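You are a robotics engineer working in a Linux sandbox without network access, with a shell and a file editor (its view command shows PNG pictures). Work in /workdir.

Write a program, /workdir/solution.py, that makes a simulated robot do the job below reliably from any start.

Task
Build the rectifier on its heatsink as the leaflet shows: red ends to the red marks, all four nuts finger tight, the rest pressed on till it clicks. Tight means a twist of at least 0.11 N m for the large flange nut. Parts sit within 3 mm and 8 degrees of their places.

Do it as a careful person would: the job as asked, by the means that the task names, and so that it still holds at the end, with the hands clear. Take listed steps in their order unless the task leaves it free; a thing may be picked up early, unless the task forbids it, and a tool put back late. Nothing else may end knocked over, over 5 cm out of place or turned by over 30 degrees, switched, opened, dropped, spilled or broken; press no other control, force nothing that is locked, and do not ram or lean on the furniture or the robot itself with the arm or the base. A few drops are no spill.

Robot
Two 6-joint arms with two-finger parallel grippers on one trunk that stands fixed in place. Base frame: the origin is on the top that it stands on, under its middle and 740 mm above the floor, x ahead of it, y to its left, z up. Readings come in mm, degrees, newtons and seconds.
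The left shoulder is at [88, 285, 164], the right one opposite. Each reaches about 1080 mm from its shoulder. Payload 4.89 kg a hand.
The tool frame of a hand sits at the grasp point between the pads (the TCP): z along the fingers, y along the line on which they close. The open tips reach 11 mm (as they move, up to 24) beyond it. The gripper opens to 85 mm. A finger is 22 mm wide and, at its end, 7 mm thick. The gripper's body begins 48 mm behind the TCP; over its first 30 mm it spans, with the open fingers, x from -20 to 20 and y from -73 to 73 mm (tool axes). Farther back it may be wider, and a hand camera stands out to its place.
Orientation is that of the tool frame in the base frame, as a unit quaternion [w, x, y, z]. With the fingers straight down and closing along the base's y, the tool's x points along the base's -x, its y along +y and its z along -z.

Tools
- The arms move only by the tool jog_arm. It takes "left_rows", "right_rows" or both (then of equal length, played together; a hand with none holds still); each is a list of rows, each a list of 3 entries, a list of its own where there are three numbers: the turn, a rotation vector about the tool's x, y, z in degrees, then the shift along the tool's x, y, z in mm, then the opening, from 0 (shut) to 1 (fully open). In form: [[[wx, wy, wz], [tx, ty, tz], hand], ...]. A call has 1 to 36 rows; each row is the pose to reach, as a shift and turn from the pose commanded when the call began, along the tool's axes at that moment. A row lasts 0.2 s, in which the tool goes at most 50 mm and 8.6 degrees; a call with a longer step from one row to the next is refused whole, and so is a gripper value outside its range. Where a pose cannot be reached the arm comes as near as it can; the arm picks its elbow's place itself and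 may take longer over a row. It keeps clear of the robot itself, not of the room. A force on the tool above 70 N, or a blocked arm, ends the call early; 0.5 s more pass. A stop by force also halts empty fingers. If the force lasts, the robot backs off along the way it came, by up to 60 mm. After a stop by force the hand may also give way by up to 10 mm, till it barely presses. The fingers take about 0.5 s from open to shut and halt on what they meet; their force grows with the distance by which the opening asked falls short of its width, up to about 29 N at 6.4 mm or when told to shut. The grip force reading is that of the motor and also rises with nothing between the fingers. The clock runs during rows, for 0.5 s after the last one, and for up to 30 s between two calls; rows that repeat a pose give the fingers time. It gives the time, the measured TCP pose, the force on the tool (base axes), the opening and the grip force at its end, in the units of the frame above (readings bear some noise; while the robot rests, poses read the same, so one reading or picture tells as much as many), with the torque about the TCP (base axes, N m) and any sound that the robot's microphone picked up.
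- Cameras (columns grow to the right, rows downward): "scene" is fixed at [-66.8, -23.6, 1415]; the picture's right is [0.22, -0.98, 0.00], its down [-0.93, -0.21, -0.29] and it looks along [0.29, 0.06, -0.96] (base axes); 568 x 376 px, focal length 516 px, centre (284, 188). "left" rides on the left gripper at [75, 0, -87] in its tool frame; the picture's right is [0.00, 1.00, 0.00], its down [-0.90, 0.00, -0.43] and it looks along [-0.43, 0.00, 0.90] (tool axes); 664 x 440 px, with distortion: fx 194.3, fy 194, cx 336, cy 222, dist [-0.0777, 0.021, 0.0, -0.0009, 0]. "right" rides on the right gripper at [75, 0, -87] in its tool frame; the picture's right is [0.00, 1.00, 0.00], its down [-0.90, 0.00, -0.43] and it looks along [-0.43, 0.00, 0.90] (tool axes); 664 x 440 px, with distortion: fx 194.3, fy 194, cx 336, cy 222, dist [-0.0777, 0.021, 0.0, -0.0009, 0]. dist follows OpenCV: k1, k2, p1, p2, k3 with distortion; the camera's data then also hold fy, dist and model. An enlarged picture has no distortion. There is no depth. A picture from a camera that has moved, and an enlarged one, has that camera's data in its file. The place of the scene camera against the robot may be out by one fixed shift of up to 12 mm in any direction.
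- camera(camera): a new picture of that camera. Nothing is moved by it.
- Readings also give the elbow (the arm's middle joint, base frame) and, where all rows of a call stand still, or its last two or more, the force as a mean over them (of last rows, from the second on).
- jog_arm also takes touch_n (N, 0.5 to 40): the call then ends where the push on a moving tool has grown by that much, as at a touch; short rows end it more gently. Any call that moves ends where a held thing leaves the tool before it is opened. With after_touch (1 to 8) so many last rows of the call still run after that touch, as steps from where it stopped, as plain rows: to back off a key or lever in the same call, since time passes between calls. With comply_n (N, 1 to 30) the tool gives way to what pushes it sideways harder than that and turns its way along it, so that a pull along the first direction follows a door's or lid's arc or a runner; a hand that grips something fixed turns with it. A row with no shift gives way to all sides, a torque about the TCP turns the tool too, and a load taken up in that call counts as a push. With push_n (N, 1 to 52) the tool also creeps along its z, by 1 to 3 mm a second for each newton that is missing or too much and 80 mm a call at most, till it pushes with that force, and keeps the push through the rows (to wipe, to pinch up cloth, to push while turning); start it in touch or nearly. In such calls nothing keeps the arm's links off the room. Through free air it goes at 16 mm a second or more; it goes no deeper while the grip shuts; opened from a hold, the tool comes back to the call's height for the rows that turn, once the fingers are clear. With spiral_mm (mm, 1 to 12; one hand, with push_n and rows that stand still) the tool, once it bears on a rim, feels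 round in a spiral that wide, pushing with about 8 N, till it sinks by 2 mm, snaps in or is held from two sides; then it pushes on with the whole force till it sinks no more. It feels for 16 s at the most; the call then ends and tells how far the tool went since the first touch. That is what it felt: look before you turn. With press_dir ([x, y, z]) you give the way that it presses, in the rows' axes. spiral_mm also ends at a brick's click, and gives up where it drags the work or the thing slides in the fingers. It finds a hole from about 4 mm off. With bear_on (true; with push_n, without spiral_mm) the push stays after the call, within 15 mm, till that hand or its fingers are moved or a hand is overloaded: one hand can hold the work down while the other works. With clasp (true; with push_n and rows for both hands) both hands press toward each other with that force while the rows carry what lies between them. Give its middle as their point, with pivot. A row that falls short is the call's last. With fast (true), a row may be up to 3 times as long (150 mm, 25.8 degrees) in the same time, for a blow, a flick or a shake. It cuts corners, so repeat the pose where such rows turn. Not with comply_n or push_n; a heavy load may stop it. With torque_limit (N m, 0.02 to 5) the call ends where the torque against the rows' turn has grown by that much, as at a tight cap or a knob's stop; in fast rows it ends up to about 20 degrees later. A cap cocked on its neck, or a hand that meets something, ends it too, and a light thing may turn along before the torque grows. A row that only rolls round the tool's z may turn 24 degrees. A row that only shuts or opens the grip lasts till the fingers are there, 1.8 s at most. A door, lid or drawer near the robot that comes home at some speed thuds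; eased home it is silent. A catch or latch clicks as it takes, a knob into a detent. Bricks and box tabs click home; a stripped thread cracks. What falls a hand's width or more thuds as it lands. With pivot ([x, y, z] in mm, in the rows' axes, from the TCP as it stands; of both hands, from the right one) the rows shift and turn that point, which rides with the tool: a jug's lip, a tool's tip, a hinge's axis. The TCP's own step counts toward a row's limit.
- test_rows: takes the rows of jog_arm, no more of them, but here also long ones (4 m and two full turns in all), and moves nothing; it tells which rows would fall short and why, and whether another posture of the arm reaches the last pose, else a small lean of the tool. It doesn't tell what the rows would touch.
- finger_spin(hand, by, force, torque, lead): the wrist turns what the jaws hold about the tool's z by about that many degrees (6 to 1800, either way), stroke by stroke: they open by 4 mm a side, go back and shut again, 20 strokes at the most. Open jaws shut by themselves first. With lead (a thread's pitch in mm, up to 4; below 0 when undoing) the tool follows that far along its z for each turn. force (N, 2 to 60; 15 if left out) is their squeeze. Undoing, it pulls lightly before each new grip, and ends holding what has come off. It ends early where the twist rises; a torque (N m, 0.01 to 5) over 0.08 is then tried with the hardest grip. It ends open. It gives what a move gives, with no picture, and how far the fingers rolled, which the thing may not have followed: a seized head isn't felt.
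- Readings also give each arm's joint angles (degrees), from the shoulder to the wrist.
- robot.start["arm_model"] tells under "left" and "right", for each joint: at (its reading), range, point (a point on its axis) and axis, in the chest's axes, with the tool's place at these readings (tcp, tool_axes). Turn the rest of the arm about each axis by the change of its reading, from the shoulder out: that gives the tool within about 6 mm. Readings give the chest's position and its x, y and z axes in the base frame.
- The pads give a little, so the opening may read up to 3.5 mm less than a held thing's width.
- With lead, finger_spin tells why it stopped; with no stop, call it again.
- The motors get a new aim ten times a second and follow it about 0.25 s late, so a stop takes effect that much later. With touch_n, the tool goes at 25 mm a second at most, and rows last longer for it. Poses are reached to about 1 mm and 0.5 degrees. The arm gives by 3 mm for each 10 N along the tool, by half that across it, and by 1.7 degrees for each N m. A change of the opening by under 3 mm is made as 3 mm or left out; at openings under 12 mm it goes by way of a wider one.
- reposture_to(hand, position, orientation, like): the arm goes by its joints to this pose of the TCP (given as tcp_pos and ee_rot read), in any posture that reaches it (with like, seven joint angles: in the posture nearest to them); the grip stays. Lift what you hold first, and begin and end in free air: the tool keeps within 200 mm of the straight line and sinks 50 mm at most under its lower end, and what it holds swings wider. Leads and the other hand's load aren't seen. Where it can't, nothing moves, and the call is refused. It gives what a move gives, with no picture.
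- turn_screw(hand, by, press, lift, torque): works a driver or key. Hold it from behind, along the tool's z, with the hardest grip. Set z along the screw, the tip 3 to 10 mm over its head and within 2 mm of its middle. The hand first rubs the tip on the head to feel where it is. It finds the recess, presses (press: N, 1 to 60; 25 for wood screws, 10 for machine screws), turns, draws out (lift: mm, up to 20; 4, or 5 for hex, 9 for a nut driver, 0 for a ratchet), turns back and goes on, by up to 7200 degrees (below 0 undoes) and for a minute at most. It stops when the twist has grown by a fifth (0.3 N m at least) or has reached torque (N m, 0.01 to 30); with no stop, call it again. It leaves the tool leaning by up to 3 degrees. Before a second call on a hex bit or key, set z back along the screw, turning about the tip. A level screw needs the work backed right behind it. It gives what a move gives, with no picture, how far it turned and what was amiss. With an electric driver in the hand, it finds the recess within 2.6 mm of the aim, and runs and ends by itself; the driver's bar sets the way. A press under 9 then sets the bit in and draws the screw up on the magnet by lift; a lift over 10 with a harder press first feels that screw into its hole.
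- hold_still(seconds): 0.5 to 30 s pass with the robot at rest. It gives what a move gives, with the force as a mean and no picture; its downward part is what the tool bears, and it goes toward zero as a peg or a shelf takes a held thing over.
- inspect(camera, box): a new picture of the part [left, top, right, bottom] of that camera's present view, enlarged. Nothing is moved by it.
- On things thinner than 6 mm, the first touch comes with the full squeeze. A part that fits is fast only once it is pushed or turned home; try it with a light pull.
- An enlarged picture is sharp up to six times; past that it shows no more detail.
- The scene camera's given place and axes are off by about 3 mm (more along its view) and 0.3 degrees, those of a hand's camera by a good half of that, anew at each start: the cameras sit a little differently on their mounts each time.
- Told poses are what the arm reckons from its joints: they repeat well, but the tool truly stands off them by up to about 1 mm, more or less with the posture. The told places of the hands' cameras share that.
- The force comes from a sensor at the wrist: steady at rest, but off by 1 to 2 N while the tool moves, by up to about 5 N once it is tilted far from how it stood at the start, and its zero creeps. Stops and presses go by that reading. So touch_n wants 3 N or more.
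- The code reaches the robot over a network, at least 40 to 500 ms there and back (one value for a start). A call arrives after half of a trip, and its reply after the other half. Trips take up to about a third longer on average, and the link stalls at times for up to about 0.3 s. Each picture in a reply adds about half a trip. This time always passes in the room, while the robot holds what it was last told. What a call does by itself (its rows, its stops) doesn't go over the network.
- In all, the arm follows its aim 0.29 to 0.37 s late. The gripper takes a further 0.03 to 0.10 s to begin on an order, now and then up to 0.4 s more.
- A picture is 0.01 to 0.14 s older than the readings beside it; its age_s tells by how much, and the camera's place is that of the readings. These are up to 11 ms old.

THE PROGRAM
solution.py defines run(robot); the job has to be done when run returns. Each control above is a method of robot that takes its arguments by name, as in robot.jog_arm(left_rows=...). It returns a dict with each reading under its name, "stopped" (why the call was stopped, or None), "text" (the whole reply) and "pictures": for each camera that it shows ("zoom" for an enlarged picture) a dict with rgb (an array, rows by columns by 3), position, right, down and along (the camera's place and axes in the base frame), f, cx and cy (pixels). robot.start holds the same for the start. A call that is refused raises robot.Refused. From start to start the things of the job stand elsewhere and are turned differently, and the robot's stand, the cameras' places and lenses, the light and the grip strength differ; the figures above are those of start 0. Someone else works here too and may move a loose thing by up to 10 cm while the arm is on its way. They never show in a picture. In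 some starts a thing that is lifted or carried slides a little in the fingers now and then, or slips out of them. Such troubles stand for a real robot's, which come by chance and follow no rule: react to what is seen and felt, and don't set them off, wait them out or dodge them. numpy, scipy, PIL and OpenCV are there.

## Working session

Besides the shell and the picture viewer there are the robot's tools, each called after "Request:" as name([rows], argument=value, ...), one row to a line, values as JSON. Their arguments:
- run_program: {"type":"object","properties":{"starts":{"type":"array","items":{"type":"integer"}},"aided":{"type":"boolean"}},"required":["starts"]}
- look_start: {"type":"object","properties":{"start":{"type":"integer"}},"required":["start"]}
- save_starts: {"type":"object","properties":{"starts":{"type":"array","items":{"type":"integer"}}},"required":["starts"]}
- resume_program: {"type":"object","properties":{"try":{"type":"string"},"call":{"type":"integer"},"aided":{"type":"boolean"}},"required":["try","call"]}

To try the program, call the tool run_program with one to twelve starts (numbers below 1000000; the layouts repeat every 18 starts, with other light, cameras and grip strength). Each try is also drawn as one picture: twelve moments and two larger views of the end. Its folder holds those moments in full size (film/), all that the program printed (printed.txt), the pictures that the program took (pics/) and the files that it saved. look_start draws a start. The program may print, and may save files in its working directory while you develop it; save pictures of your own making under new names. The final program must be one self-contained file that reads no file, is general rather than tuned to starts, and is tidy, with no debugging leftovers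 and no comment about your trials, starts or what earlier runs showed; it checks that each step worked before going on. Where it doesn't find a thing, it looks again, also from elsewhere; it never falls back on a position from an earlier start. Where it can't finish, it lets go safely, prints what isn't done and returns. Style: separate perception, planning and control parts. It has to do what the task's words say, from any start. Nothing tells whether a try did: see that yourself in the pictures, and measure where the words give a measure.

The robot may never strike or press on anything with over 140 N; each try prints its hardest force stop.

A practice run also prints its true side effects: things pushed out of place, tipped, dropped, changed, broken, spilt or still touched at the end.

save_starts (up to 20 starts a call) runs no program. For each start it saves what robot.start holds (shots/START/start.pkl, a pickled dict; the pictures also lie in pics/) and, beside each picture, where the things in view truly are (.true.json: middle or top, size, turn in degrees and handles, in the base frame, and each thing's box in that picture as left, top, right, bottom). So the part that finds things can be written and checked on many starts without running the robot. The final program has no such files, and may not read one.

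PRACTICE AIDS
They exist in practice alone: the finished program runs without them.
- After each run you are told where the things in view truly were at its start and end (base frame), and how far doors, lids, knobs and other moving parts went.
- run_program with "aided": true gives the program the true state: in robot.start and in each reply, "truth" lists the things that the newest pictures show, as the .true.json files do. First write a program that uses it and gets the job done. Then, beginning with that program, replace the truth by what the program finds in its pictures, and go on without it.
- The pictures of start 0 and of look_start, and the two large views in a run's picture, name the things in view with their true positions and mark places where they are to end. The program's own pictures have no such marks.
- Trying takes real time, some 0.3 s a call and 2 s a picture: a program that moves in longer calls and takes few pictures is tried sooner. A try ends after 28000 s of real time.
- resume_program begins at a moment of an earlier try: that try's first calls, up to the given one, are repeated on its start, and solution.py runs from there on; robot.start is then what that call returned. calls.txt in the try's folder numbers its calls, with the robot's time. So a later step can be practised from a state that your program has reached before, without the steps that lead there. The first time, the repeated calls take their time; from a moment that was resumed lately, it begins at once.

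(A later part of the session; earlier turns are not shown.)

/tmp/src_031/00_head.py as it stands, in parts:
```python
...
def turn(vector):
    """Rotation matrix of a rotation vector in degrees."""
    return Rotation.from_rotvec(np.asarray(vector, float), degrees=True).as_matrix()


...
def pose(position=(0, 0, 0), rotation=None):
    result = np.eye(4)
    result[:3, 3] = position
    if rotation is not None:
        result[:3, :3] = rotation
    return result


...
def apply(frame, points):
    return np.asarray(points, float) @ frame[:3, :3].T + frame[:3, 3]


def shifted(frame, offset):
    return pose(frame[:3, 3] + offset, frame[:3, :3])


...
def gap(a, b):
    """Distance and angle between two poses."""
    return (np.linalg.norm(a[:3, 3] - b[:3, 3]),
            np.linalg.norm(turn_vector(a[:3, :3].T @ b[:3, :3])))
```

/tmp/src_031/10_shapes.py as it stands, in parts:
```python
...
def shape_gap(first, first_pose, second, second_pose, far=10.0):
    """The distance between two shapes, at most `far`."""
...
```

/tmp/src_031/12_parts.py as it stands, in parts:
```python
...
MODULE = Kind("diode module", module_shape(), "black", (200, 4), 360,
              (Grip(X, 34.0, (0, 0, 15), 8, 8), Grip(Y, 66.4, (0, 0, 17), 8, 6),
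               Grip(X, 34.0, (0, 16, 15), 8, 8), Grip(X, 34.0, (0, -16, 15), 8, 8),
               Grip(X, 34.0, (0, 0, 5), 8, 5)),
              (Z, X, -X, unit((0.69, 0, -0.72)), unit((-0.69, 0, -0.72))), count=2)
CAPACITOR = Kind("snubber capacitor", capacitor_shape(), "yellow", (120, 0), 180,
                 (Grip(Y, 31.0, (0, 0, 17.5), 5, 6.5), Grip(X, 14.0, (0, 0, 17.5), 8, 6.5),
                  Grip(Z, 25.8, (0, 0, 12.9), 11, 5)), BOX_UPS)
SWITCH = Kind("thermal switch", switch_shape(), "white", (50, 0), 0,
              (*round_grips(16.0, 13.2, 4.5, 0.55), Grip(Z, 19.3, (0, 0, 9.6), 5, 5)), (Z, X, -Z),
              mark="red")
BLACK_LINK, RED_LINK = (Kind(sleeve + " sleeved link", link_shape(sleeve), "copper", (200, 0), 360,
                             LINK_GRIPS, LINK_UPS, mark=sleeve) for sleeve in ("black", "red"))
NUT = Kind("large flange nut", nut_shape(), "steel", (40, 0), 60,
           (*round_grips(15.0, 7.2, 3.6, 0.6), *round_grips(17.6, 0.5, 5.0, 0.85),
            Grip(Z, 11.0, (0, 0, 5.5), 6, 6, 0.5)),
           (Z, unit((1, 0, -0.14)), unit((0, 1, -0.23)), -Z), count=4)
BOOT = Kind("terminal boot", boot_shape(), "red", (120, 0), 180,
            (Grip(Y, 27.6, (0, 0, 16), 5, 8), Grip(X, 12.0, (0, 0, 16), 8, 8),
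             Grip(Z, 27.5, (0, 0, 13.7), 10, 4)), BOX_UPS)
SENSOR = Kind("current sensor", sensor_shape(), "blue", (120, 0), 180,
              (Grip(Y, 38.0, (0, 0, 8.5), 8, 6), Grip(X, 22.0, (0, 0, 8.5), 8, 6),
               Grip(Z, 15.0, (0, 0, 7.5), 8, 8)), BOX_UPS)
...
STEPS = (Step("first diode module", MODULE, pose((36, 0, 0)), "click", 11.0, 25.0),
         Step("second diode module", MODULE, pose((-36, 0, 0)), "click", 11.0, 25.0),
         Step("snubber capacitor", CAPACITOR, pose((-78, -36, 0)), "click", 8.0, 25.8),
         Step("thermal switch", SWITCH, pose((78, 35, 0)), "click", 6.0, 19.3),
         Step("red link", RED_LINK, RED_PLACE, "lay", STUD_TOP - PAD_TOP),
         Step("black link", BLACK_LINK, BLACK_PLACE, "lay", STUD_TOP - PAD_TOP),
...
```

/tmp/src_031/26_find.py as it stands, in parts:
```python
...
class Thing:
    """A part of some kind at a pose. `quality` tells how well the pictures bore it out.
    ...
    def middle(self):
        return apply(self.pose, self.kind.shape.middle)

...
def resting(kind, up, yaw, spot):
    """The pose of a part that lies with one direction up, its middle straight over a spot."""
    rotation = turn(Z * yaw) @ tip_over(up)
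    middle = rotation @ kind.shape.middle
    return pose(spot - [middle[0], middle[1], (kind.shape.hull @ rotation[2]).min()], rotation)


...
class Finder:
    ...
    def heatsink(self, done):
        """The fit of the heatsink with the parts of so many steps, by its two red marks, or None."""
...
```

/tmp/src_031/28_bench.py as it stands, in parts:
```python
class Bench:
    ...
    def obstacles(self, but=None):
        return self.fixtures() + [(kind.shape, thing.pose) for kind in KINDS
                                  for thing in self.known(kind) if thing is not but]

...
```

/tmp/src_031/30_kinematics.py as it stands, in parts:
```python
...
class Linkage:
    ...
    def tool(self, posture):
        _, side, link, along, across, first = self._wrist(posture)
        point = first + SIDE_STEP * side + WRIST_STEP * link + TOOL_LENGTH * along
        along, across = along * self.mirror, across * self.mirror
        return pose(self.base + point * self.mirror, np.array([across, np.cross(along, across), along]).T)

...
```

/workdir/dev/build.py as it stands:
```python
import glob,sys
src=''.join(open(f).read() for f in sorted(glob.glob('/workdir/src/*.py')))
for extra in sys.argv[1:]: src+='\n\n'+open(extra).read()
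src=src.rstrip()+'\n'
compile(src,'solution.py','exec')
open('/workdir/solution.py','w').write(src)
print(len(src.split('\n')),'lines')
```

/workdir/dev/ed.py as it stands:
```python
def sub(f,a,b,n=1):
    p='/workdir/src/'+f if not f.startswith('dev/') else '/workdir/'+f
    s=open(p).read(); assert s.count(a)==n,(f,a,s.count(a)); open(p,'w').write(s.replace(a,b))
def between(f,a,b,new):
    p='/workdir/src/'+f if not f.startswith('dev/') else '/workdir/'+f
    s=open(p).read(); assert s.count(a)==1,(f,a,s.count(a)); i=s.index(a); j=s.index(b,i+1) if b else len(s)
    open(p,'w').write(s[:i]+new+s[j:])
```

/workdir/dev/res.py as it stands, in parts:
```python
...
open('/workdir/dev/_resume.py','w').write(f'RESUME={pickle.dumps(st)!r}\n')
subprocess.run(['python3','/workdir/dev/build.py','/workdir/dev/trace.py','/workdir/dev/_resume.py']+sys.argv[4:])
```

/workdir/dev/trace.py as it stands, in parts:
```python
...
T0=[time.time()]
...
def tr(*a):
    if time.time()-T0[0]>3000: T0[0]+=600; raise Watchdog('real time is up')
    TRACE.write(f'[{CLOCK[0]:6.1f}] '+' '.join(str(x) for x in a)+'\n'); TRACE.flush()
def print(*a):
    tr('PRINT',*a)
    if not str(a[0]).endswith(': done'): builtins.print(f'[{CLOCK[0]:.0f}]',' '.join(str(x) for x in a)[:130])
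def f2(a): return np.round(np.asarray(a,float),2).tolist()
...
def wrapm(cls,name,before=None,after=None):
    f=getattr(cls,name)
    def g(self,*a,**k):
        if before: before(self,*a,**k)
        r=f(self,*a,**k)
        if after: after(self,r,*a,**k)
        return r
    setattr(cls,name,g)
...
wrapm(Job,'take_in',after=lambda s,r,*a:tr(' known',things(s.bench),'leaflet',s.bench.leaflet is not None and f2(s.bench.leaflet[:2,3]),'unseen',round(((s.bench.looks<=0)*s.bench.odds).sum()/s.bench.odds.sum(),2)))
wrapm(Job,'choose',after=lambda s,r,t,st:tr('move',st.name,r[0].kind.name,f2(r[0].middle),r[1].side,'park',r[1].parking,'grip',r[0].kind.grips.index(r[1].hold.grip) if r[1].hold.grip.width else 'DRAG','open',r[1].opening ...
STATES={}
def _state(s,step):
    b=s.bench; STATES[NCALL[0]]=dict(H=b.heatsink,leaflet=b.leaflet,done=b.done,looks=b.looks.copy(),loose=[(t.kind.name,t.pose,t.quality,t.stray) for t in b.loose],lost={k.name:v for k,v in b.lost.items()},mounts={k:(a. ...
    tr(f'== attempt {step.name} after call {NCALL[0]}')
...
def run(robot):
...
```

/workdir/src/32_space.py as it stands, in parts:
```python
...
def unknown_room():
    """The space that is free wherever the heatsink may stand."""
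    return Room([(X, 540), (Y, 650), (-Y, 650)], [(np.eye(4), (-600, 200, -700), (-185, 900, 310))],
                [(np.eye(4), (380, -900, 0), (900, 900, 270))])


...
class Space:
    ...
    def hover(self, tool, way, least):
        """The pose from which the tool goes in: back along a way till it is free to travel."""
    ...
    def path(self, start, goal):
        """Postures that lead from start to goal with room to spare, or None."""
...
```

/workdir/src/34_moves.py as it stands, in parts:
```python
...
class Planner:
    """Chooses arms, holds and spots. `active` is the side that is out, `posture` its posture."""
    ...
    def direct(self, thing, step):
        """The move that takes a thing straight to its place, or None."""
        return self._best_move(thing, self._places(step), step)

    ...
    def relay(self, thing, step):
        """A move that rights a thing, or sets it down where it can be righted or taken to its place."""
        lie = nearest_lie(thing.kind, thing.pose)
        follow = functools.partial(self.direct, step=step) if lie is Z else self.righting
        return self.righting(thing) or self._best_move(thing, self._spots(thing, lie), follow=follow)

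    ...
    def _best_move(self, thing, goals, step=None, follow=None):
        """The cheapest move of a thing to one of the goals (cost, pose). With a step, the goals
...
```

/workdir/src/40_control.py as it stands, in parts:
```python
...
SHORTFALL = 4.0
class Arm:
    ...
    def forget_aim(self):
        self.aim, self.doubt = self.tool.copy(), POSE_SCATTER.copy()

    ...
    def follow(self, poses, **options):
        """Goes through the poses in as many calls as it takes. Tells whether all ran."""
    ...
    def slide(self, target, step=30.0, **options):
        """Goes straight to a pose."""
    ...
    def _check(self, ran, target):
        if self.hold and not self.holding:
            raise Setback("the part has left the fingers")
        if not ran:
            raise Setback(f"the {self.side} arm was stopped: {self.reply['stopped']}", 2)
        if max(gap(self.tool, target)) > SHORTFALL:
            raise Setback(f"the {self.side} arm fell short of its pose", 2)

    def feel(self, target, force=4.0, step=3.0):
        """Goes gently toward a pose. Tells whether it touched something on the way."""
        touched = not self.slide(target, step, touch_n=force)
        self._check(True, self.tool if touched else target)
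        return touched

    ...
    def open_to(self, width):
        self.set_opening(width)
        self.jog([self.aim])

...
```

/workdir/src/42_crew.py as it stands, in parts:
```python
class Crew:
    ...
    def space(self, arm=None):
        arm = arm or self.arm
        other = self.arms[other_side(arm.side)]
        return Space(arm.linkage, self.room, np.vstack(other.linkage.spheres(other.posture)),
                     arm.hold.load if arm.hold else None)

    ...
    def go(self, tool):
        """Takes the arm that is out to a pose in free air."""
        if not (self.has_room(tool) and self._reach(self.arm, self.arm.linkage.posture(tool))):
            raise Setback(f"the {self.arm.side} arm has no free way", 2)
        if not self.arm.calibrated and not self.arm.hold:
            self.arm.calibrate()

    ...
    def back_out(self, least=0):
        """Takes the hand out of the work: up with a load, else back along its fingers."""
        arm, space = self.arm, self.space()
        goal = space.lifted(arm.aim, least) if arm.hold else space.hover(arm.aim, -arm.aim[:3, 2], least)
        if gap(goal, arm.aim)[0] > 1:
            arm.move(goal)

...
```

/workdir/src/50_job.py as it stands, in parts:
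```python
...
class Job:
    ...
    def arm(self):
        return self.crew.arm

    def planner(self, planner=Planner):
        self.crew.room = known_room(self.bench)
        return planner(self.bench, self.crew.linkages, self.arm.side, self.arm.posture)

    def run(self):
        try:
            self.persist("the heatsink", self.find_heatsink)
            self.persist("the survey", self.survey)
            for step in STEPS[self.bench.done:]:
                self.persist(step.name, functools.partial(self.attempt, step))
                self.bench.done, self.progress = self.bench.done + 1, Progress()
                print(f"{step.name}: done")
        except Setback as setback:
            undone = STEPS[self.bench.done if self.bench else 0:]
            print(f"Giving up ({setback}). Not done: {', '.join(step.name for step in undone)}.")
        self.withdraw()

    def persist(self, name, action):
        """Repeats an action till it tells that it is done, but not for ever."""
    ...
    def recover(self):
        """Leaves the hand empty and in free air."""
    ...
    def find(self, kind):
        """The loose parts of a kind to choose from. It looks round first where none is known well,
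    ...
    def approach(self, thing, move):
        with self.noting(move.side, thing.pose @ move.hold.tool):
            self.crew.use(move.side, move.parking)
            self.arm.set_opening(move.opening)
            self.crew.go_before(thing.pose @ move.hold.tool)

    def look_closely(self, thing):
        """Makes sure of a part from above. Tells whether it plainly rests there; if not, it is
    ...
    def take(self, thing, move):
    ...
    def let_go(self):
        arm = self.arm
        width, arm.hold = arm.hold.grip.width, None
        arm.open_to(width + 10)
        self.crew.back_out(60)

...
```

```bash
cd /workdir && cat > dev/h_tight.py <<'EOF'
class Placer(BoldPlanner):
    def _station(self,side,parking,hold,where,obstacles,plays=(16,11,7),step=None,slack=0):
        return Planner._station(self,side,parking,hold,where,obstacles,plays,step,19)
def HOOK(job):
    job.persist("the heatsink", job.find_heatsink); job.persist("the survey", job.survey)
    b=job.bench; rng=np.random.default_rng(int(job.arm.lens.rgb.sum()%100000)); bases=[lk.base[:2] for lk in job.crew.linkages.values()]
    kinds=[(MODULE,CAPACITOR,RED_LINK,NUT,BOOT,SENSOR,BLACK_LINK,SWITCH)[k] for k in rng.permutation(8)]; placed=0
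    for kind in kinds:
        if placed>=3 or time.time()-T0[0]>900: break
        try:
            job.recover(); thing=job.find(kind)[0]; move=None; step=[s for s in STEPS if s.kind is kind][0]; tried=0
            for trial in range(3000):
                base=bases[rng.integers(2)]; a=rng.uniform(0,360); spot=np.r_[base+rng.uniform(90,190)*(turn(Z*a)@X)[:2],0]
                goal=resting(kind,Z,rng.uniform(0,360),spot); pts=apply(goal,kind.shape.points)[:,:2]
                d=cdist(pts,[base]).min()
                if not 84<d<112 or spot[0]<60 or b.odds[np.linalg.norm(b.cells-spot,axis=1).argmin()]<1 or abs(spot[1]-b.heatsink[1,3])>440: continue
                if min(shape_gap(kind.shape,goal,*o,45) for o in b.obstacles(thing))<40: continue
                tried+=1
                if tried>6: break
                there,thing.pose=thing.pose,goal; P=job.planner(); easy=P.direct(thing,step) or P.relay(thing,step); thing.pose=there
                if easy: continue
                move=job.planner(Placer)._best_move(thing,[(0,goal)])
                if move: break
            if not move: tr('no tight spot for',kind.name,tried); continue
            job.approach(thing,move)
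            if not job.look_closely(thing): continue
            job.take(thing,move); arm=job.arm; tool=goal@arm.hold.tool
            job.crew.go(job.crew.space().hover(tool,-tool[:3,2],60)); arm.move(tool@pose(-Z*15)); arm.feel(shifted(tool,-Z*3),step=3.0); job.let_go()
            b.loose.append(Thing(kind,goal,0.95)); placed+=1
            print('PLACED',kind.name,f2(spot[:2]),'gap',round(d),'cost',round(move.cost))
        except Setback as s: print('placing',kind.name,s)
    job.recover(); job.bench=None; job.lookouts=[]; job.crew.room=unknown_room()
    def tighten(travel):
        job.progress.fast=True; job.arm.open_to(23); job.crew.back_out(60)
    job.tighten=tighten
    job.crew.raise_hands=lambda:None
    job.run()
EOF
python3 - <<'EOF'
import sys; sys.path.insert(0,'dev')
from ed import *
sub('dev/trace.py',"r[0].kind.grips.index(r[1].hold.grip) if r[1].hold.grip.width else 'DRAG'","r[0].kind.grips.index(r[1].hold.grip)")
sub('dev/trace.py',"STATES={}\n","""STATES={}
if 'BoldPlanner' in globals(): wrapm(BoldPlanner,'_best_move',after=lambda s,r,t,*a,**k:type(s) is BoldPlanner and r and not r.final and builtins.print(f'[{CLOCK[0]:.0f}] bold',t.kind.name,t.middle[:2].round(),r.side,round(r.cost)))
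""")
EOF
python3 dev/build.py dev/trace.py dev/h_tight.py
```

```text
2921 lines
```

Request:
run_program(starts=[1,2,3,10])

```text
start 1: the program ran to its end; ended at 914 s after 463 calls; force stops 0; side effects: none; picture: runs/036_start1/film.png
truly, at the start (base frame, mm): red sleeved link middle [450.0, 380.0, 21.0], turned -165.0 degrees; black sleeved link middle [460.0, 41.0, 21.0], turned -52.0 degrees; diode module middle [164.0, -39.0, 18.0], turned 166.0 degrees; large flange nut middle [316.0, -302.0, 6.0], turned 135.0 degrees; large flange nut middle [383.0, -271.0, 6.0], turned 64.0 degrees; diode module middle [273.0, 334.0, 18.0], turned -24.0 degrees; large flange nut middle [308.0, 171.0, 6.0], turned 85.0 degrees; large flange nut middle [476.0, -224.0, 6.0], turned 20.0 degrees; terminal boot middle [357.0, -179.0, 14.0], turned -108.0 degrees; current sensor middle [159.0, -273.0, 9.0], turned -101.0 degrees; thermal switch middle [264.0, -257.0, 10.0], turned -146.0 degrees; snubber capacitor middle [217.0, -295.0, 13.0], turned -173.0 degrees; leaflet middle [629.0, 3.0, 133.0], turned -90.0 degrees; link rest middle [410.0, 260.0, 7.0], turned -90.0 degrees; finned heatsink middle [315.0, 25.0, 33.0], turned -90.0 degrees
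truly, at the end (base frame, mm): red sleeved link middle [295.0, 6.0, 95.0], turned -90.0 degrees; black sleeved link middle [335.0, 45.0, 95.0], turned 91.0 degrees; diode module middle [315.0, 61.0, 64.0], turned -90.0 degrees; large flange nut middle [335.0, 61.0, 87.0], turned 165.0 degrees; large flange nut middle [335.0, -11.0, 87.0], turned -165.0 degrees; diode module middle [315.0, -11.0, 64.0], turned -90.0 degrees; large flange nut middle [295.0, 61.0, 87.0], turned 135.0 degrees; large flange nut middle [295.0, -11.0, 87.0], turned 15.0 degrees; terminal boot middle [294.0, -61.0, 101.0], turned -90.0 degrees; current sensor middle [334.0, 112.0, 96.0], turned -90.0 degrees; thermal switch middle [350.0, -53.0, 56.0], turned 165.0 degrees; snubber capacitor middle [279.0, 103.0, 59.0], turned 90.0 degrees
[80] PLACED large flange nut [77.01, 315.36] gap 97 cost 24
[139] PLACED red sleeved link [159.63, 455.24] gap 84 cost 33
[194] PLACED thermal switch [132.59, -335.37] gap 104 cost 13
[355] thermal switch: the part has left the fingers
[394] bold thermal switch [ 134. -334.] left 13
[420] bold thermal switch [ 134. -334.] left 13
[434] bold thermal switch [ 134. -334.] left 13
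[495] bold red sleeved link [163. 455.] left 30
[507] bold red sleeved link [162. 455.] left 31
[521] red link: the left arm fell short of its pose
[522] bold red sleeved link [162. 455.] left 31
[532] bold red sleeved link [162. 455.] left 31
[713] nut 3: the large flange nut has slid in the fingers
[755] bold large flange nut [ 77. 314.] left 25
[771] bold large flange nut [ 76. 315.] left 24

start 2: the program ran to its end; ended at 839 s after 434 calls; force stops 0; side effects: none; picture: runs/036_start2/film.png
truly, at the start (base frame, mm): red sleeved link middle [226.0, 363.0, 21.0], turned -14.0 degrees; black sleeved link middle [489.0, 233.0, 21.0], turned -98.0 degrees; diode module middle [125.0, 74.0, 18.0], turned 143.0 degrees; large flange nut middle [214.0, -190.0, 6.0], turned 172.0 degrees; large flange nut middle [316.0, 195.0, 6.0], turned 67.0 degrees; diode module middle [280.0, 285.0, 18.0], turned -90.0 degrees; large flange nut middle [142.0, -171.0, 6.0], turned -22.0 degrees; large flange nut middle [265.0, -117.0, 6.0], turned 43.0 degrees; terminal boot middle [421.0, -164.0, 14.0], turned 169.0 degrees; current sensor middle [153.0, -276.0, 9.0], turned 46.0 degrees; thermal switch middle [492.0, -69.0, 10.0], turned 3.0 degrees; snubber capacitor middle [466.0, -16.0, 13.0], turned -128.0 degrees; leaflet middle [629.0, 25.0, 133.0], turned -90.0 degrees; link rest middle [410.0, 260.0, 7.0], turned -90.0 degrees; vent grille middle [415.0, -600.0, 8.0], turned -87.0 degrees; finned heatsink middle [315.0, 25.0, 33.0], turned -90.0 degrees
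truly, at the end (base frame, mm): red sleeved link middle [295.0, 5.0, 95.0], turned -90.0 degrees; black sleeved link middle [335.0, 44.0, 95.0], turned 89.0 degrees; diode module middle [315.0, 61.0, 64.0], turned -90.0 degrees; large flange nut middle [295.0, -12.0, 87.0], turned 105.0 degrees; large flange nut middle [335.0, 61.0, 87.0], turned 45.0 degrees; diode module middle [315.0, -11.0, 64.0], turned -90.0 degrees; large flange nut middle [295.0, 61.0, 87.0], turned 15.0 degrees; large flange nut middle [335.0, -11.0, 87.0], turned 45.0 degrees; terminal boot middle [295.0, -62.0, 101.0], turned 90.0 degrees; current sensor middle [337.0, 111.0, 96.0], turned 89.0 degrees; thermal switch middle [350.0, -53.0, 56.0], turned 107.0 degrees; snubber capacitor middle [279.0, 103.0, 59.0], turned 89.0 degrees
[101] PLACED terminal boot [85.76, 318.38] gap 92 cost 37
[165] placing thermal switch the left arm fell short of its pose
[206] PLACED current sensor [112.46, -315.03] gap 98 cost 17
[241] PLACED black sleeved link [206.97, -328.08] gap 110 cost 19
[675] bold terminal boot [ 84. 316.] left 32
[685] bold terminal boot [ 84. 317.] left 34
[757] bold current sensor [ 114. -314.] left 17
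[765] bold current sensor [ 114. -313.] left 15

start 3: the program ran to its end; ended at 1544 s after 856 calls; force stops 0; side effects: none; picture: runs/036_start3/film.png
truly, at the start (base frame, mm): red sleeved link middle [155.0, 137.0, 21.0], turned -1.0 degrees; black sleeved link middle [449.0, 289.0, 21.0], turned -167.0 degrees; diode module middle [113.0, 36.0, 18.0], turned 6.0 degrees; large flange nut middle [288.0, -310.0, 6.0], turned -113.0 degrees; large flange nut middle [497.0, -157.0, 6.0], turned -21.0 degrees; diode module middle [111.0, 236.0, 18.0], turned -175.0 degrees; large flange nut middle [359.0, -245.0, 6.0], turned 110.0 degrees; large flange nut middle [477.0, -80.0, 6.0], turned 178.0 degrees; terminal boot middle [390.0, -291.0, 14.0], turned -167.0 degrees; current sensor middle [435.0, -127.0, 9.0], turned 74.0 degrees; thermal switch middle [431.0, -185.0, 10.0], turned -158.0 degrees; snubber capacitor middle [197.0, -105.0, 13.0], turned -57.0 degrees; leaflet middle [629.0, -75.0, 133.0], turned -90.0 degrees; link rest middle [410.0, 160.0, 7.0], turned -90.0 degrees; vent grille middle [415.0, -700.0, 8.0], turned -87.0 degrees; amp meter middle [330.0, -650.0, 12.0], turned -96.0 degrees
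truly, at the end (base frame, mm): red sleeved link middle [294.0, -120.0, 99.0], turned -106.0 degrees; black sleeved link middle [331.0, -55.0, 102.0], turned 78.0 degrees; diode module middle [322.0, -50.0, 73.0], turned -40.0 degrees; large flange nut middle [309.0, -67.0, 95.0], turned -85.0 degrees; large flange nut middle [319.0, -108.0, 92.0], turned -64.0 degrees; diode module middle [305.0, -120.0, 68.0], turned -47.0 degrees; large flange nut middle [335.0, -36.0, 97.0], turned 155.0 degrees; large flange nut middle [290.0, -135.0, 90.0], turned 117.0 degrees; terminal boot middle [275.0, -185.0, 100.0], turned -104.0 degrees; current sensor middle [435.0, -127.0, 9.0], turned 74.0 degrees; thermal switch middle [350.0, -155.0, 57.0], turned -127.0 degrees; snubber capacitor middle [279.0, 0.0, 71.0], turned -90.0 degrees
[114] PLACED black sleeved link [165.63, -446.55] gap 89 cost 27
[146] PLACED large flange nut [153.03, 346.19] gap 110 cost 11
[172] PLACED terminal boot [104.96, -331.96] gap 91 cost 27
[353] bold black sleeved link [ 170. -454.] right 19
[360] bold black sleeved link [ 168. -450.] right 23
[497] bold large flange nut [152. 344.] right 14
[535] nut 4: the part has left the fingers
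[540] bold large flange nut [142. 340.] right 16
[558] bold large flange nut [144. 341.] right 16
[611] bold terminal boot [ 106. -332.] right 29
[623] bold terminal boot [ 106. -330.] right 26
[691] terminal boot: it does not sit in its place
[725] terminal boot: the part has left the fingers
[756] terminal boot: the terminal boot has slid in the fingers
[763] terminal boot: the part has left the fingers
[768] terminal boot: the right arm fell short of its pose
[938] terminal boot: the terminal boot has moved
[1032] terminal boot: no terminal boot is in sight
[1032] terminal boot: the left arm has no free way
[1032] terminal boot: the left arm has no free way
[1032] terminal boot: the left arm has no free way
[1032] terminal boot: the left arm has no free way
[1073] terminal boot: the terminal boot has moved
[1122] terminal boot: the terminal boot has moved
[1208] terminal boot: no way to take the terminal boot
[1236] terminal boot: the terminal boot has moved
[1262] terminal boot: the terminal boot has moved
[1292] terminal boot: the terminal boot has moved
[1360] terminal boot: no way to take the terminal boot
[1386] terminal boot: the terminal boot has moved
[1413] terminal boot: the terminal boot has moved
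[1463] terminal boot: the terminal boot has moved
[1536] terminal boot: no way to take the terminal boot
[1536] Giving up (terminal boot did not work out). Not done: terminal boot, current sensor.

start 10: the program ran to its end; ended at 889 s after 463 calls; force stops 0; side effects: none; picture: runs/036_start10/film.png
truly, at the start (base frame, mm): red sleeved link middle [178.0, 293.0, 21.0], turned 0.0 degrees; black sleeved link middle [421.0, 340.0, 21.0], turned 167.0 degrees; diode module middle [414.0, 164.0, 18.0], turned -88.0 degrees; large flange nut middle [312.0, -156.0, 6.0], turned -114.0 degrees; large flange nut middle [172.0, -118.0, 6.0], turned 30.0 degrees; diode module middle [390.0, 432.0, 18.0], turned -88.0 degrees; large flange nut middle [449.0, -107.0, 6.0], turned 113.0 degrees; large flange nut middle [491.0, -331.0, 6.0], turned -115.0 degrees; terminal boot middle [217.0, -244.0, 14.0], turned -100.0 degrees; current sensor middle [332.0, -286.0, 9.0], turned 151.0 degrees; thermal switch middle [402.0, -152.0, 10.0], turned -97.0 degrees; snubber capacitor middle [454.0, -231.0, 13.0], turned 106.0 degrees; leaflet middle [613.0, 32.0, 133.0], turned -92.0 degrees; vent grille middle [415.0, -600.0, 8.0], turned -87.0 degrees; amp meter middle [330.0, -550.0, 12.0], turned -96.0 degrees; link rest middle [331.0, 333.0, 7.0], turned -98.0 degrees
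truly, at the end (base frame, mm): red sleeved link middle [295.0, 5.0, 95.0], turned -91.0 degrees; black sleeved link middle [335.0, 44.0, 95.0], turned 90.0 degrees; diode module middle [315.0, -11.0, 64.0], turned -90.0 degrees; large flange nut middle [295.0, -11.0, 87.0], turned 165.0 degrees; large flange nut middle [335.0, -11.0, 87.0], turned 46.0 degrees; diode module middle [315.0, 61.0, 64.0], turned -90.0 degrees; large flange nut middle [335.0, 61.0, 87.0], turned 75.0 degrees; large flange nut middle [295.0, 61.0, 87.0], turned -105.0 degrees; terminal boot middle [295.0, -62.0, 101.0], turned -92.0 degrees; current sensor middle [335.0, 111.0, 96.0], turned 90.0 degrees; thermal switch middle [350.0, -53.0, 56.0], turned -36.0 degrees; snubber capacitor middle [279.0, 103.0, 59.0], turned -90.0 degrees
[65] placing large flange nut the right arm fell short of its pose
[106] placing red sleeved link the right arm fell short of its pose
[200] PLACED terminal boot [145.83, -363.84] gap 97 cost 21
[252] PLACED snubber capacitor [146.36, 363.68] gap 86 cost 29
[287] PLACED current sensor [77.29, -299.42] gap 100 cost 11
[365] second diode module: the part has left the fingers
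[409] bold snubber capacitor [147. 360.] left 26
[417] bold snubber capacitor [148. 361.] left 26
[701] bold terminal boot [ 148. -363.] left 20
[710] bold terminal boot [ 149. -363.] left 18
[793] bold current sensor [  77. -299.] left 12
[885] current sensor: the left arm was stopped: stopped in row 2 (left hand): the held thing left the tool; the commanded pose is now th
```

```bash
cd /workdir; awk -F'[][]' '$2+0>=605 && $2+0<=770' runs/036_start3/trace.txt | cut -c1-230 | head -70
```

```text
[ 605.8]   #379 jog_arm r 6 {'push_n': 4.0} [333.9, -112.0, 110.0] F [-4.5, 0.8, 5.8] w 12.8 
[ 607.0]   #380 jog_arm r 5 {'touch_n': 4.0} [333.8, -112.0, 110.1] F [-0.4, 0.1, 0.1] w 12.8 stopped in row 3 (right hand): the force on the tool changed by as much as was asked; the 
[ 608.5]   #381 jog_arm r 4 {'push_n': 4.0} [333.9, -112.1, 110.0] F [-2.5, 3.8, 5.1] w 12.8 
[ 611.2] PRINT nut 4: done
[ 611.2] == attempt terminal boot after call 383
[ 611.2] move terminal boot terminal boot [105.69, -332.0, 13.77] right park 0 grip 0 open 44 cost 29.3 lean 50 [315.31, -237.06, -0.51]
[ 623.2]  examine 131 terminal boot [105.69, -332.0, 13.77] (0.93, ([0.36, 2.34, 0.23], [-0.16, 0.01, -0.33]), 'up', [-0.0, -0.0, 1.0])
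[ 623.2] move terminal boot terminal boot [106.05, -329.66, 14.0] right park 0 grip 0 open 44 cost 25.8 lean 50 [315.31, -237.06, -0.51]
[ 631.1]  lying 132 0.81 ([-0.02, 0.22, 0.62], [-0.02, 0.01, 0.09])
[ 634.1]   #390 jog_arm r 5 {'touch_n': 7.0} [112.8, -307.9, 24.9] F [-1.6, 0.7, -1.3] w 44.1 
[ 637.2]  held 133 0.87 ([0.4, -0.05, -0.64], [-0.15, -0.09, 0.1])
[ 646.0]   #396 jog_arm r 9 {'touch_n': 4.0} [331.3, -253.2, 24.7] F [2.4, 0.3, 3.0] w 28.1 stopped in row 9 (right hand): the force on the tool changed by as much as was asked; the 
[ 648.4] == attempt terminal boot after call 398
[ 648.4] move terminal boot terminal boot [315.31, -237.06, 13.24] right park 0 grip 0 open 44 cost 0.7 lean 0 final
[ 651.4]  examine 134 terminal boot [315.31, -237.06, 13.24] (0.89, ([-0.46, -0.58, 0.8], [0.04, -0.11, -179.81]), 'up', [-0.0, 0.0, 1.0])
[ 651.4] move terminal boot terminal boot [314.85, -237.65, 14.04] right park 0 grip 0 open 44 cost 0.5 lean 0 final
[ 652.7]  lying 135 0.91 ([0.39, 0.63, 0.43], [-0.05, -0.05, -0.06])
[ 655.7]   #404 jog_arm r 6 {'touch_n': 7.0} [315.1, -237.0, 32.9] F [-0.4, -0.6, 0.0] w 44.1 
[ 658.7]  held 136 0.81 ([-0.03, 0.05, -0.01], [0.06, -0.15, -0.19])
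[ 664.0]  work 137 0.76 1381 ([0.18, -0.22, -0.67], [-0.05, 0.12, -0.02]) [314.03, -77.16, 45.34]
[ 664.0]  held 138 0.78 ([-0.09, 0.01, 0.15], [-0.08, 0.08, -0.05])
[ 665.7]  held 139 0.77 ([-0.33, 0.04, 0.38], [-0.01, 0.08, 0.01])
[ 665.7]  work 139 0.81 1032 ([0.16, 0.21, -0.1], [0.03, 0.1, -0.0]) [314.18, -76.96, 45.24]
[ 687.3]   #415 jog_arm r 3 {'push_n': 28.0, 'spiral_mm': 3} [291.6, -162.6, 121.5] F [3.4, -10.5, 10.7] w 28.1  the right tool went since the first touch: [-4.0, 0.1, -1.1]
[ 690.9]  work 140 0.58 1087 ([-0.37, 0.7, 0.03], [0.01, -0.1, 0.03]) [313.82, -76.25, 45.27]
[ 690.9]  placed 140 0.33 ([-1.66, -0.75, -1.49], [0.02, 0.26, -0.72])
[ 690.9] PRINT terminal boot: it does not sit in its place
[ 690.9] == attempt terminal boot after call 419
[ 695.1] plan view 141 right [163.0, -76.8, 389.9] 0 [  -7. -477.] [475. 403.] 8
[ 695.1]  known rest0.95@409,158 sens0.86@435,-128 leaflet [532.74, -76.3] unseen 0.2
[ 699.5]  work 150 0.79 2316 ([-0.12, 0.01, -0.09], [-0.01, -0.19, -0.08]) [313.71, -76.24, 45.18]
[ 701.7]  work 151 0.76 2310 ([0.11, 0.16, 0.44], [-0.01, -0.2, -0.21]) [313.94, -76.09, 45.71]
[ 701.7]  SEARCH [150, 151] terminal boot [313.82, -76.25, 57.27] ([291.57, -169.91, 99.64], 'up', [0.39, 0.08, -0.92])
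[ 701.7] move terminal boot terminal boot [291.57, -169.91, 99.64] right park 0 grip 0 open 44 cost 5.9 lean 8 [308.38, 75.91, 24.33]
[ 714.3] move terminal boot terminal boot [291.57, -169.91, 99.64] right park 0 grip 0 open 44 cost 5.4 lean 8 [308.38, 75.91, 24.33]
[ 715.4]  lying 152 0.91 ([-0.35, 1.0, -0.24], [-0.14, -0.23, -1.17])
[ 718.4]   #438 jog_arm r 6 {'touch_n': 7.0} [292.0, -171.6, 113.3] F [0.1, 0.6, 0.5] w 44.1 
[ 721.3]   #440 jog_arm r 2 {} [291.8, -170.7, 149.1] F [2.2, 9.2, -11.9] w 28.1  heard: pop
[ 722.2]  held 153 0.97 ([3.57, 0.06, 0.22], [-0.22, -1.64, 0.19])
[ 725.4]   #443 jog_arm r 24 {} [328.1, -78.8, 166.9] F [0.2, -0.3, 0.8] w 0.0 stopped in row 10 (right hand): the held thing left the tool; the commanded pose is now th
[ 725.4] PRINT terminal boot: the part has left the fingers
[ 725.4] == attempt terminal boot after call 443
[ 727.7] plan view 154 right [383.7, -76.6, 390.0] 0 [  96. -538.] [576. 463.] 8
[ 727.7]  known rest0.95@408,157 sens0.88@434,-129 leaflet [532.74, -76.3] unseen 0.17
[ 733.5]  work 163 0.52 2284 ([1.44, -0.43, 0.62], [0.01, 0.02, -0.16]) [315.26, -76.69, 45.89]
[ 735.8]  work 164 0.45 2421 ([0.81, 0.14, 0.64], [-0.03, -0.05, -0.2]) [314.64, -76.11, 45.91]
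[ 735.8]  SEARCH [163, 164] terminal boot [313.82, -76.25, 57.27] ([322.57, -157.57, 109.68], 'up', [-0.01, 0.18, 0.98])
[ 735.8] move terminal boot terminal boot [322.57, -157.57, 109.68] right park 0 grip 1 open 28 cost 3.3 lean 10 final
[ 748.9] move terminal boot terminal boot [322.57, -157.57, 109.68] right park 0 grip 1 open 28 cost 2.9 lean 10 final
[ 749.9]  lying 165 0.92 ([-0.65, 0.35, -0.21], [-0.19, -0.63, 0.03])
[ 753.2]   #462 jog_arm r 6 {'touch_n': 7.0} [318.6, -158.1, 128.5] F [0.0, -0.6, 0.5] w 28.1 
[ 756.3]  held 166 0.5 ([-1.29, -0.48, 6.13], [3.18, 81.92, 1.29])
[ 756.3] PRINT terminal boot: the terminal boot has slid in the fingers
[ 756.3]  held 167 0.69 ([0.3, -0.06, 0.58], [2.2, 11.16, 0.34])
[ 762.7]   #469 jog_arm r 6 {} [334.0, -236.8, 115.5] F [-2.5, 0.4, 7.5] w 15.9  heard: pop, thud
[ 762.7] PRINT terminal boot: the part has left the fingers
[ 764.8] == attempt terminal boot after call 470
[ 767.5] PRINT terminal boot: the right arm fell short of its pose
[ 767.5] == attempt terminal boot after call 471
[ 769.2] plan view 168 right [384.1, -196.2, 390.1] 0 [ 155. -417.] [515. 103.] 4
[ 769.2]  known rest0.95@408,157 sens0.88@434,-129 boot0.57@311,-219t90 leaflet [532.74, -76.3] unseen 0.23
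```

```bash
cd /workdir && awk -F'[][]' '$2+0>=860' runs/036_start10/trace.txt | cut -c1-260 | head -40; echo; awk -F'[][]' '$2+0>=490 && $2+0<=560' runs/036_start1/trace.txt | cut -c1-260 | head -40
```

```text
[ 869.4]   #454 jog_arm l 3 {'push_n': 28.0, 'spiral_mm': 3} [334.2, 110.8, 113.8] F [4.3, 7.9, 8.3] w 38.1  the left tool went since the first touch: [-1.6, -0.5, -1.0]
[ 874.2]  work 156 0.59 920 ([-0.42, -0.66, -0.08], [-0.04, -0.05, 0.03]) [314.73, 25.29, 45.45]
[ 874.2]  placed 156 0.7 ([-1.15, 0.94, -1.53], [-0.61, -0.06, -0.96])
[ 883.3]   #461 jog_arm l 10 {'push_n': 40.0} [336.9, 109.3, 126.0] F [-3.5, 1.2, 38.9] w 9.2  heard: snap
[ 884.6]   #462 jog_arm l 2 {} [335.2, 110.6, 170.0] F [0.2, -1.0, -0.5] w 8.2 stopped in row 2 (left hand): the held thing left the tool; the commanded pose is now the 
[ 884.6] PRINT current sensor: the left arm was stopped: stopped in row 2 (left hand): the held thing left the tool; the commanded pose is now the measured one
[ 884.6] == attempt current sensor after call 462
[ 884.6] PRINT current sensor: done

[ 492.1]   #237 jog_arm l 3 {'push_n': 28.0, 'spiral_mm': 3} [348.3, -53.5, 79.7] F [1.6, 0.2, 0.6] w 15.7 stopped in row 3 (left hand): it sank and bears again, or is held from two sides; the comm the left tool went since the first touch: [-0.6, -1.4, -1.3] h
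[ 495.1] PRINT thermal switch: done
[ 495.1] == attempt red link after call 239
[ 495.1] move red link red sleeved link [162.53, 455.18, 21.17] left park 0 grip 0 open 19 cost 30.0 lean 40 [274.97, 265.47, -0.31]
[ 507.2]  examine 94 red sleeved link [162.53, 455.18, 21.17] (0.88, ([-0.69, -0.31, 0.08], [0.09, 0.0, 0.04]), 'up', [-0.0, -0.0, 1.0])
[ 507.2] move red link red sleeved link [161.84, 454.87, 21.25] left park 0 grip 0 open 19 cost 30.7 lean 40 [274.97, 265.47, -0.31]
[ 516.9]  lying 95 0.84 ([0.1, 0.15, -0.39], [0.08, 0.08, -0.08])
[ 521.1]   #245 jog_arm l 6 {'touch_n': 7.0} [178.0, 385.8, 46.0] F [2.2, 1.2, 3.1] w 18.9  left hand out of reach, approached as far as the arm can: row 6 (row 6: the arm would meet the robot's body; short by 4.0 mm and 0.0 degrees)
[ 521.1] PRINT red link: the left arm fell short of its pose
[ 522.5] == attempt red link after call 246
[ 522.5] move red link red sleeved link [161.94, 455.02, 20.86] left park 0 grip 0 open 19 cost 31.3 lean 60 [274.79, 265.4, -0.31]
[ 531.5]  examine 96 red sleeved link [161.94, 455.02, 20.86] (0.81, ([-0.13, -0.26, 0.35], [-0.13, -0.18, 0.0]), 'up', [-0.0, 0.0, 1.0])
[ 531.5] move red link red sleeved link [161.81, 454.76, 21.21] left park 0 grip 0 open 19 cost 31.5 lean 60 [274.79, 265.4, -0.31]
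[ 540.5]  lying 97 0.89 ([-0.11, 0.55, 0.01], [-0.03, -0.06, 0.04])
[ 544.3]   #252 jog_arm l 5 {'touch_n': 7.0} [181.2, 385.7, 41.5] F [2.6, 1.1, 4.1] w 18.9 
[ 547.9]  held 98 0.84 ([-0.05, 0.04, -0.39], [-0.15, -0.19, 0.1])
[ 555.6]   #258 jog_arm l 9 {'touch_n': 4.0} [344.1, 236.4, 40.9] F [0.6, 4.1, 4.6] w 2.8 stopped in row 9 (left hand): the force on the tool changed by as much as was asked; the c
[ 558.6] == attempt red link after call 260
[ 558.6] move red link red sleeved link [274.97, 265.22, 20.84] left park 0 grip 0 open 19 cost 0.6 lean 0 final
```

```bash
cd /workdir && python3 - <<'EOF'
import sys; sys.path.insert(0,'dev')
from ed import *
between('40_control.py','''    def move(self''','''    def _check(self''','''    def move(self, target, step=30.0):
        """Goes straight to a pose through what should be free air."""
        self._arrive(self.slide(target, step), target)

    def travel(self, poses):
        self._arrive(self.follow(poses), poses[-1])

    def _arrive(self, ran, target):
        if ran and SHORTFALL < max(gap(self.tool, target)) < 25:
            self.forget_aim()
            ran = self.slide(target, 15.0)
        self._check(ran, target)

''')
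EOF
grep -n "\.move(.*, *[0-9.]*)$" src/*.py | grep -v "def "; cp -r src /tmp/src_037; python3 dev/build.py dev/trace.py; (nohup timeout 1700 python3 dev/g3.py 3000 200 > /tmp/g3_a.txt 2>&1 &)
```

```text
2884 lines
```

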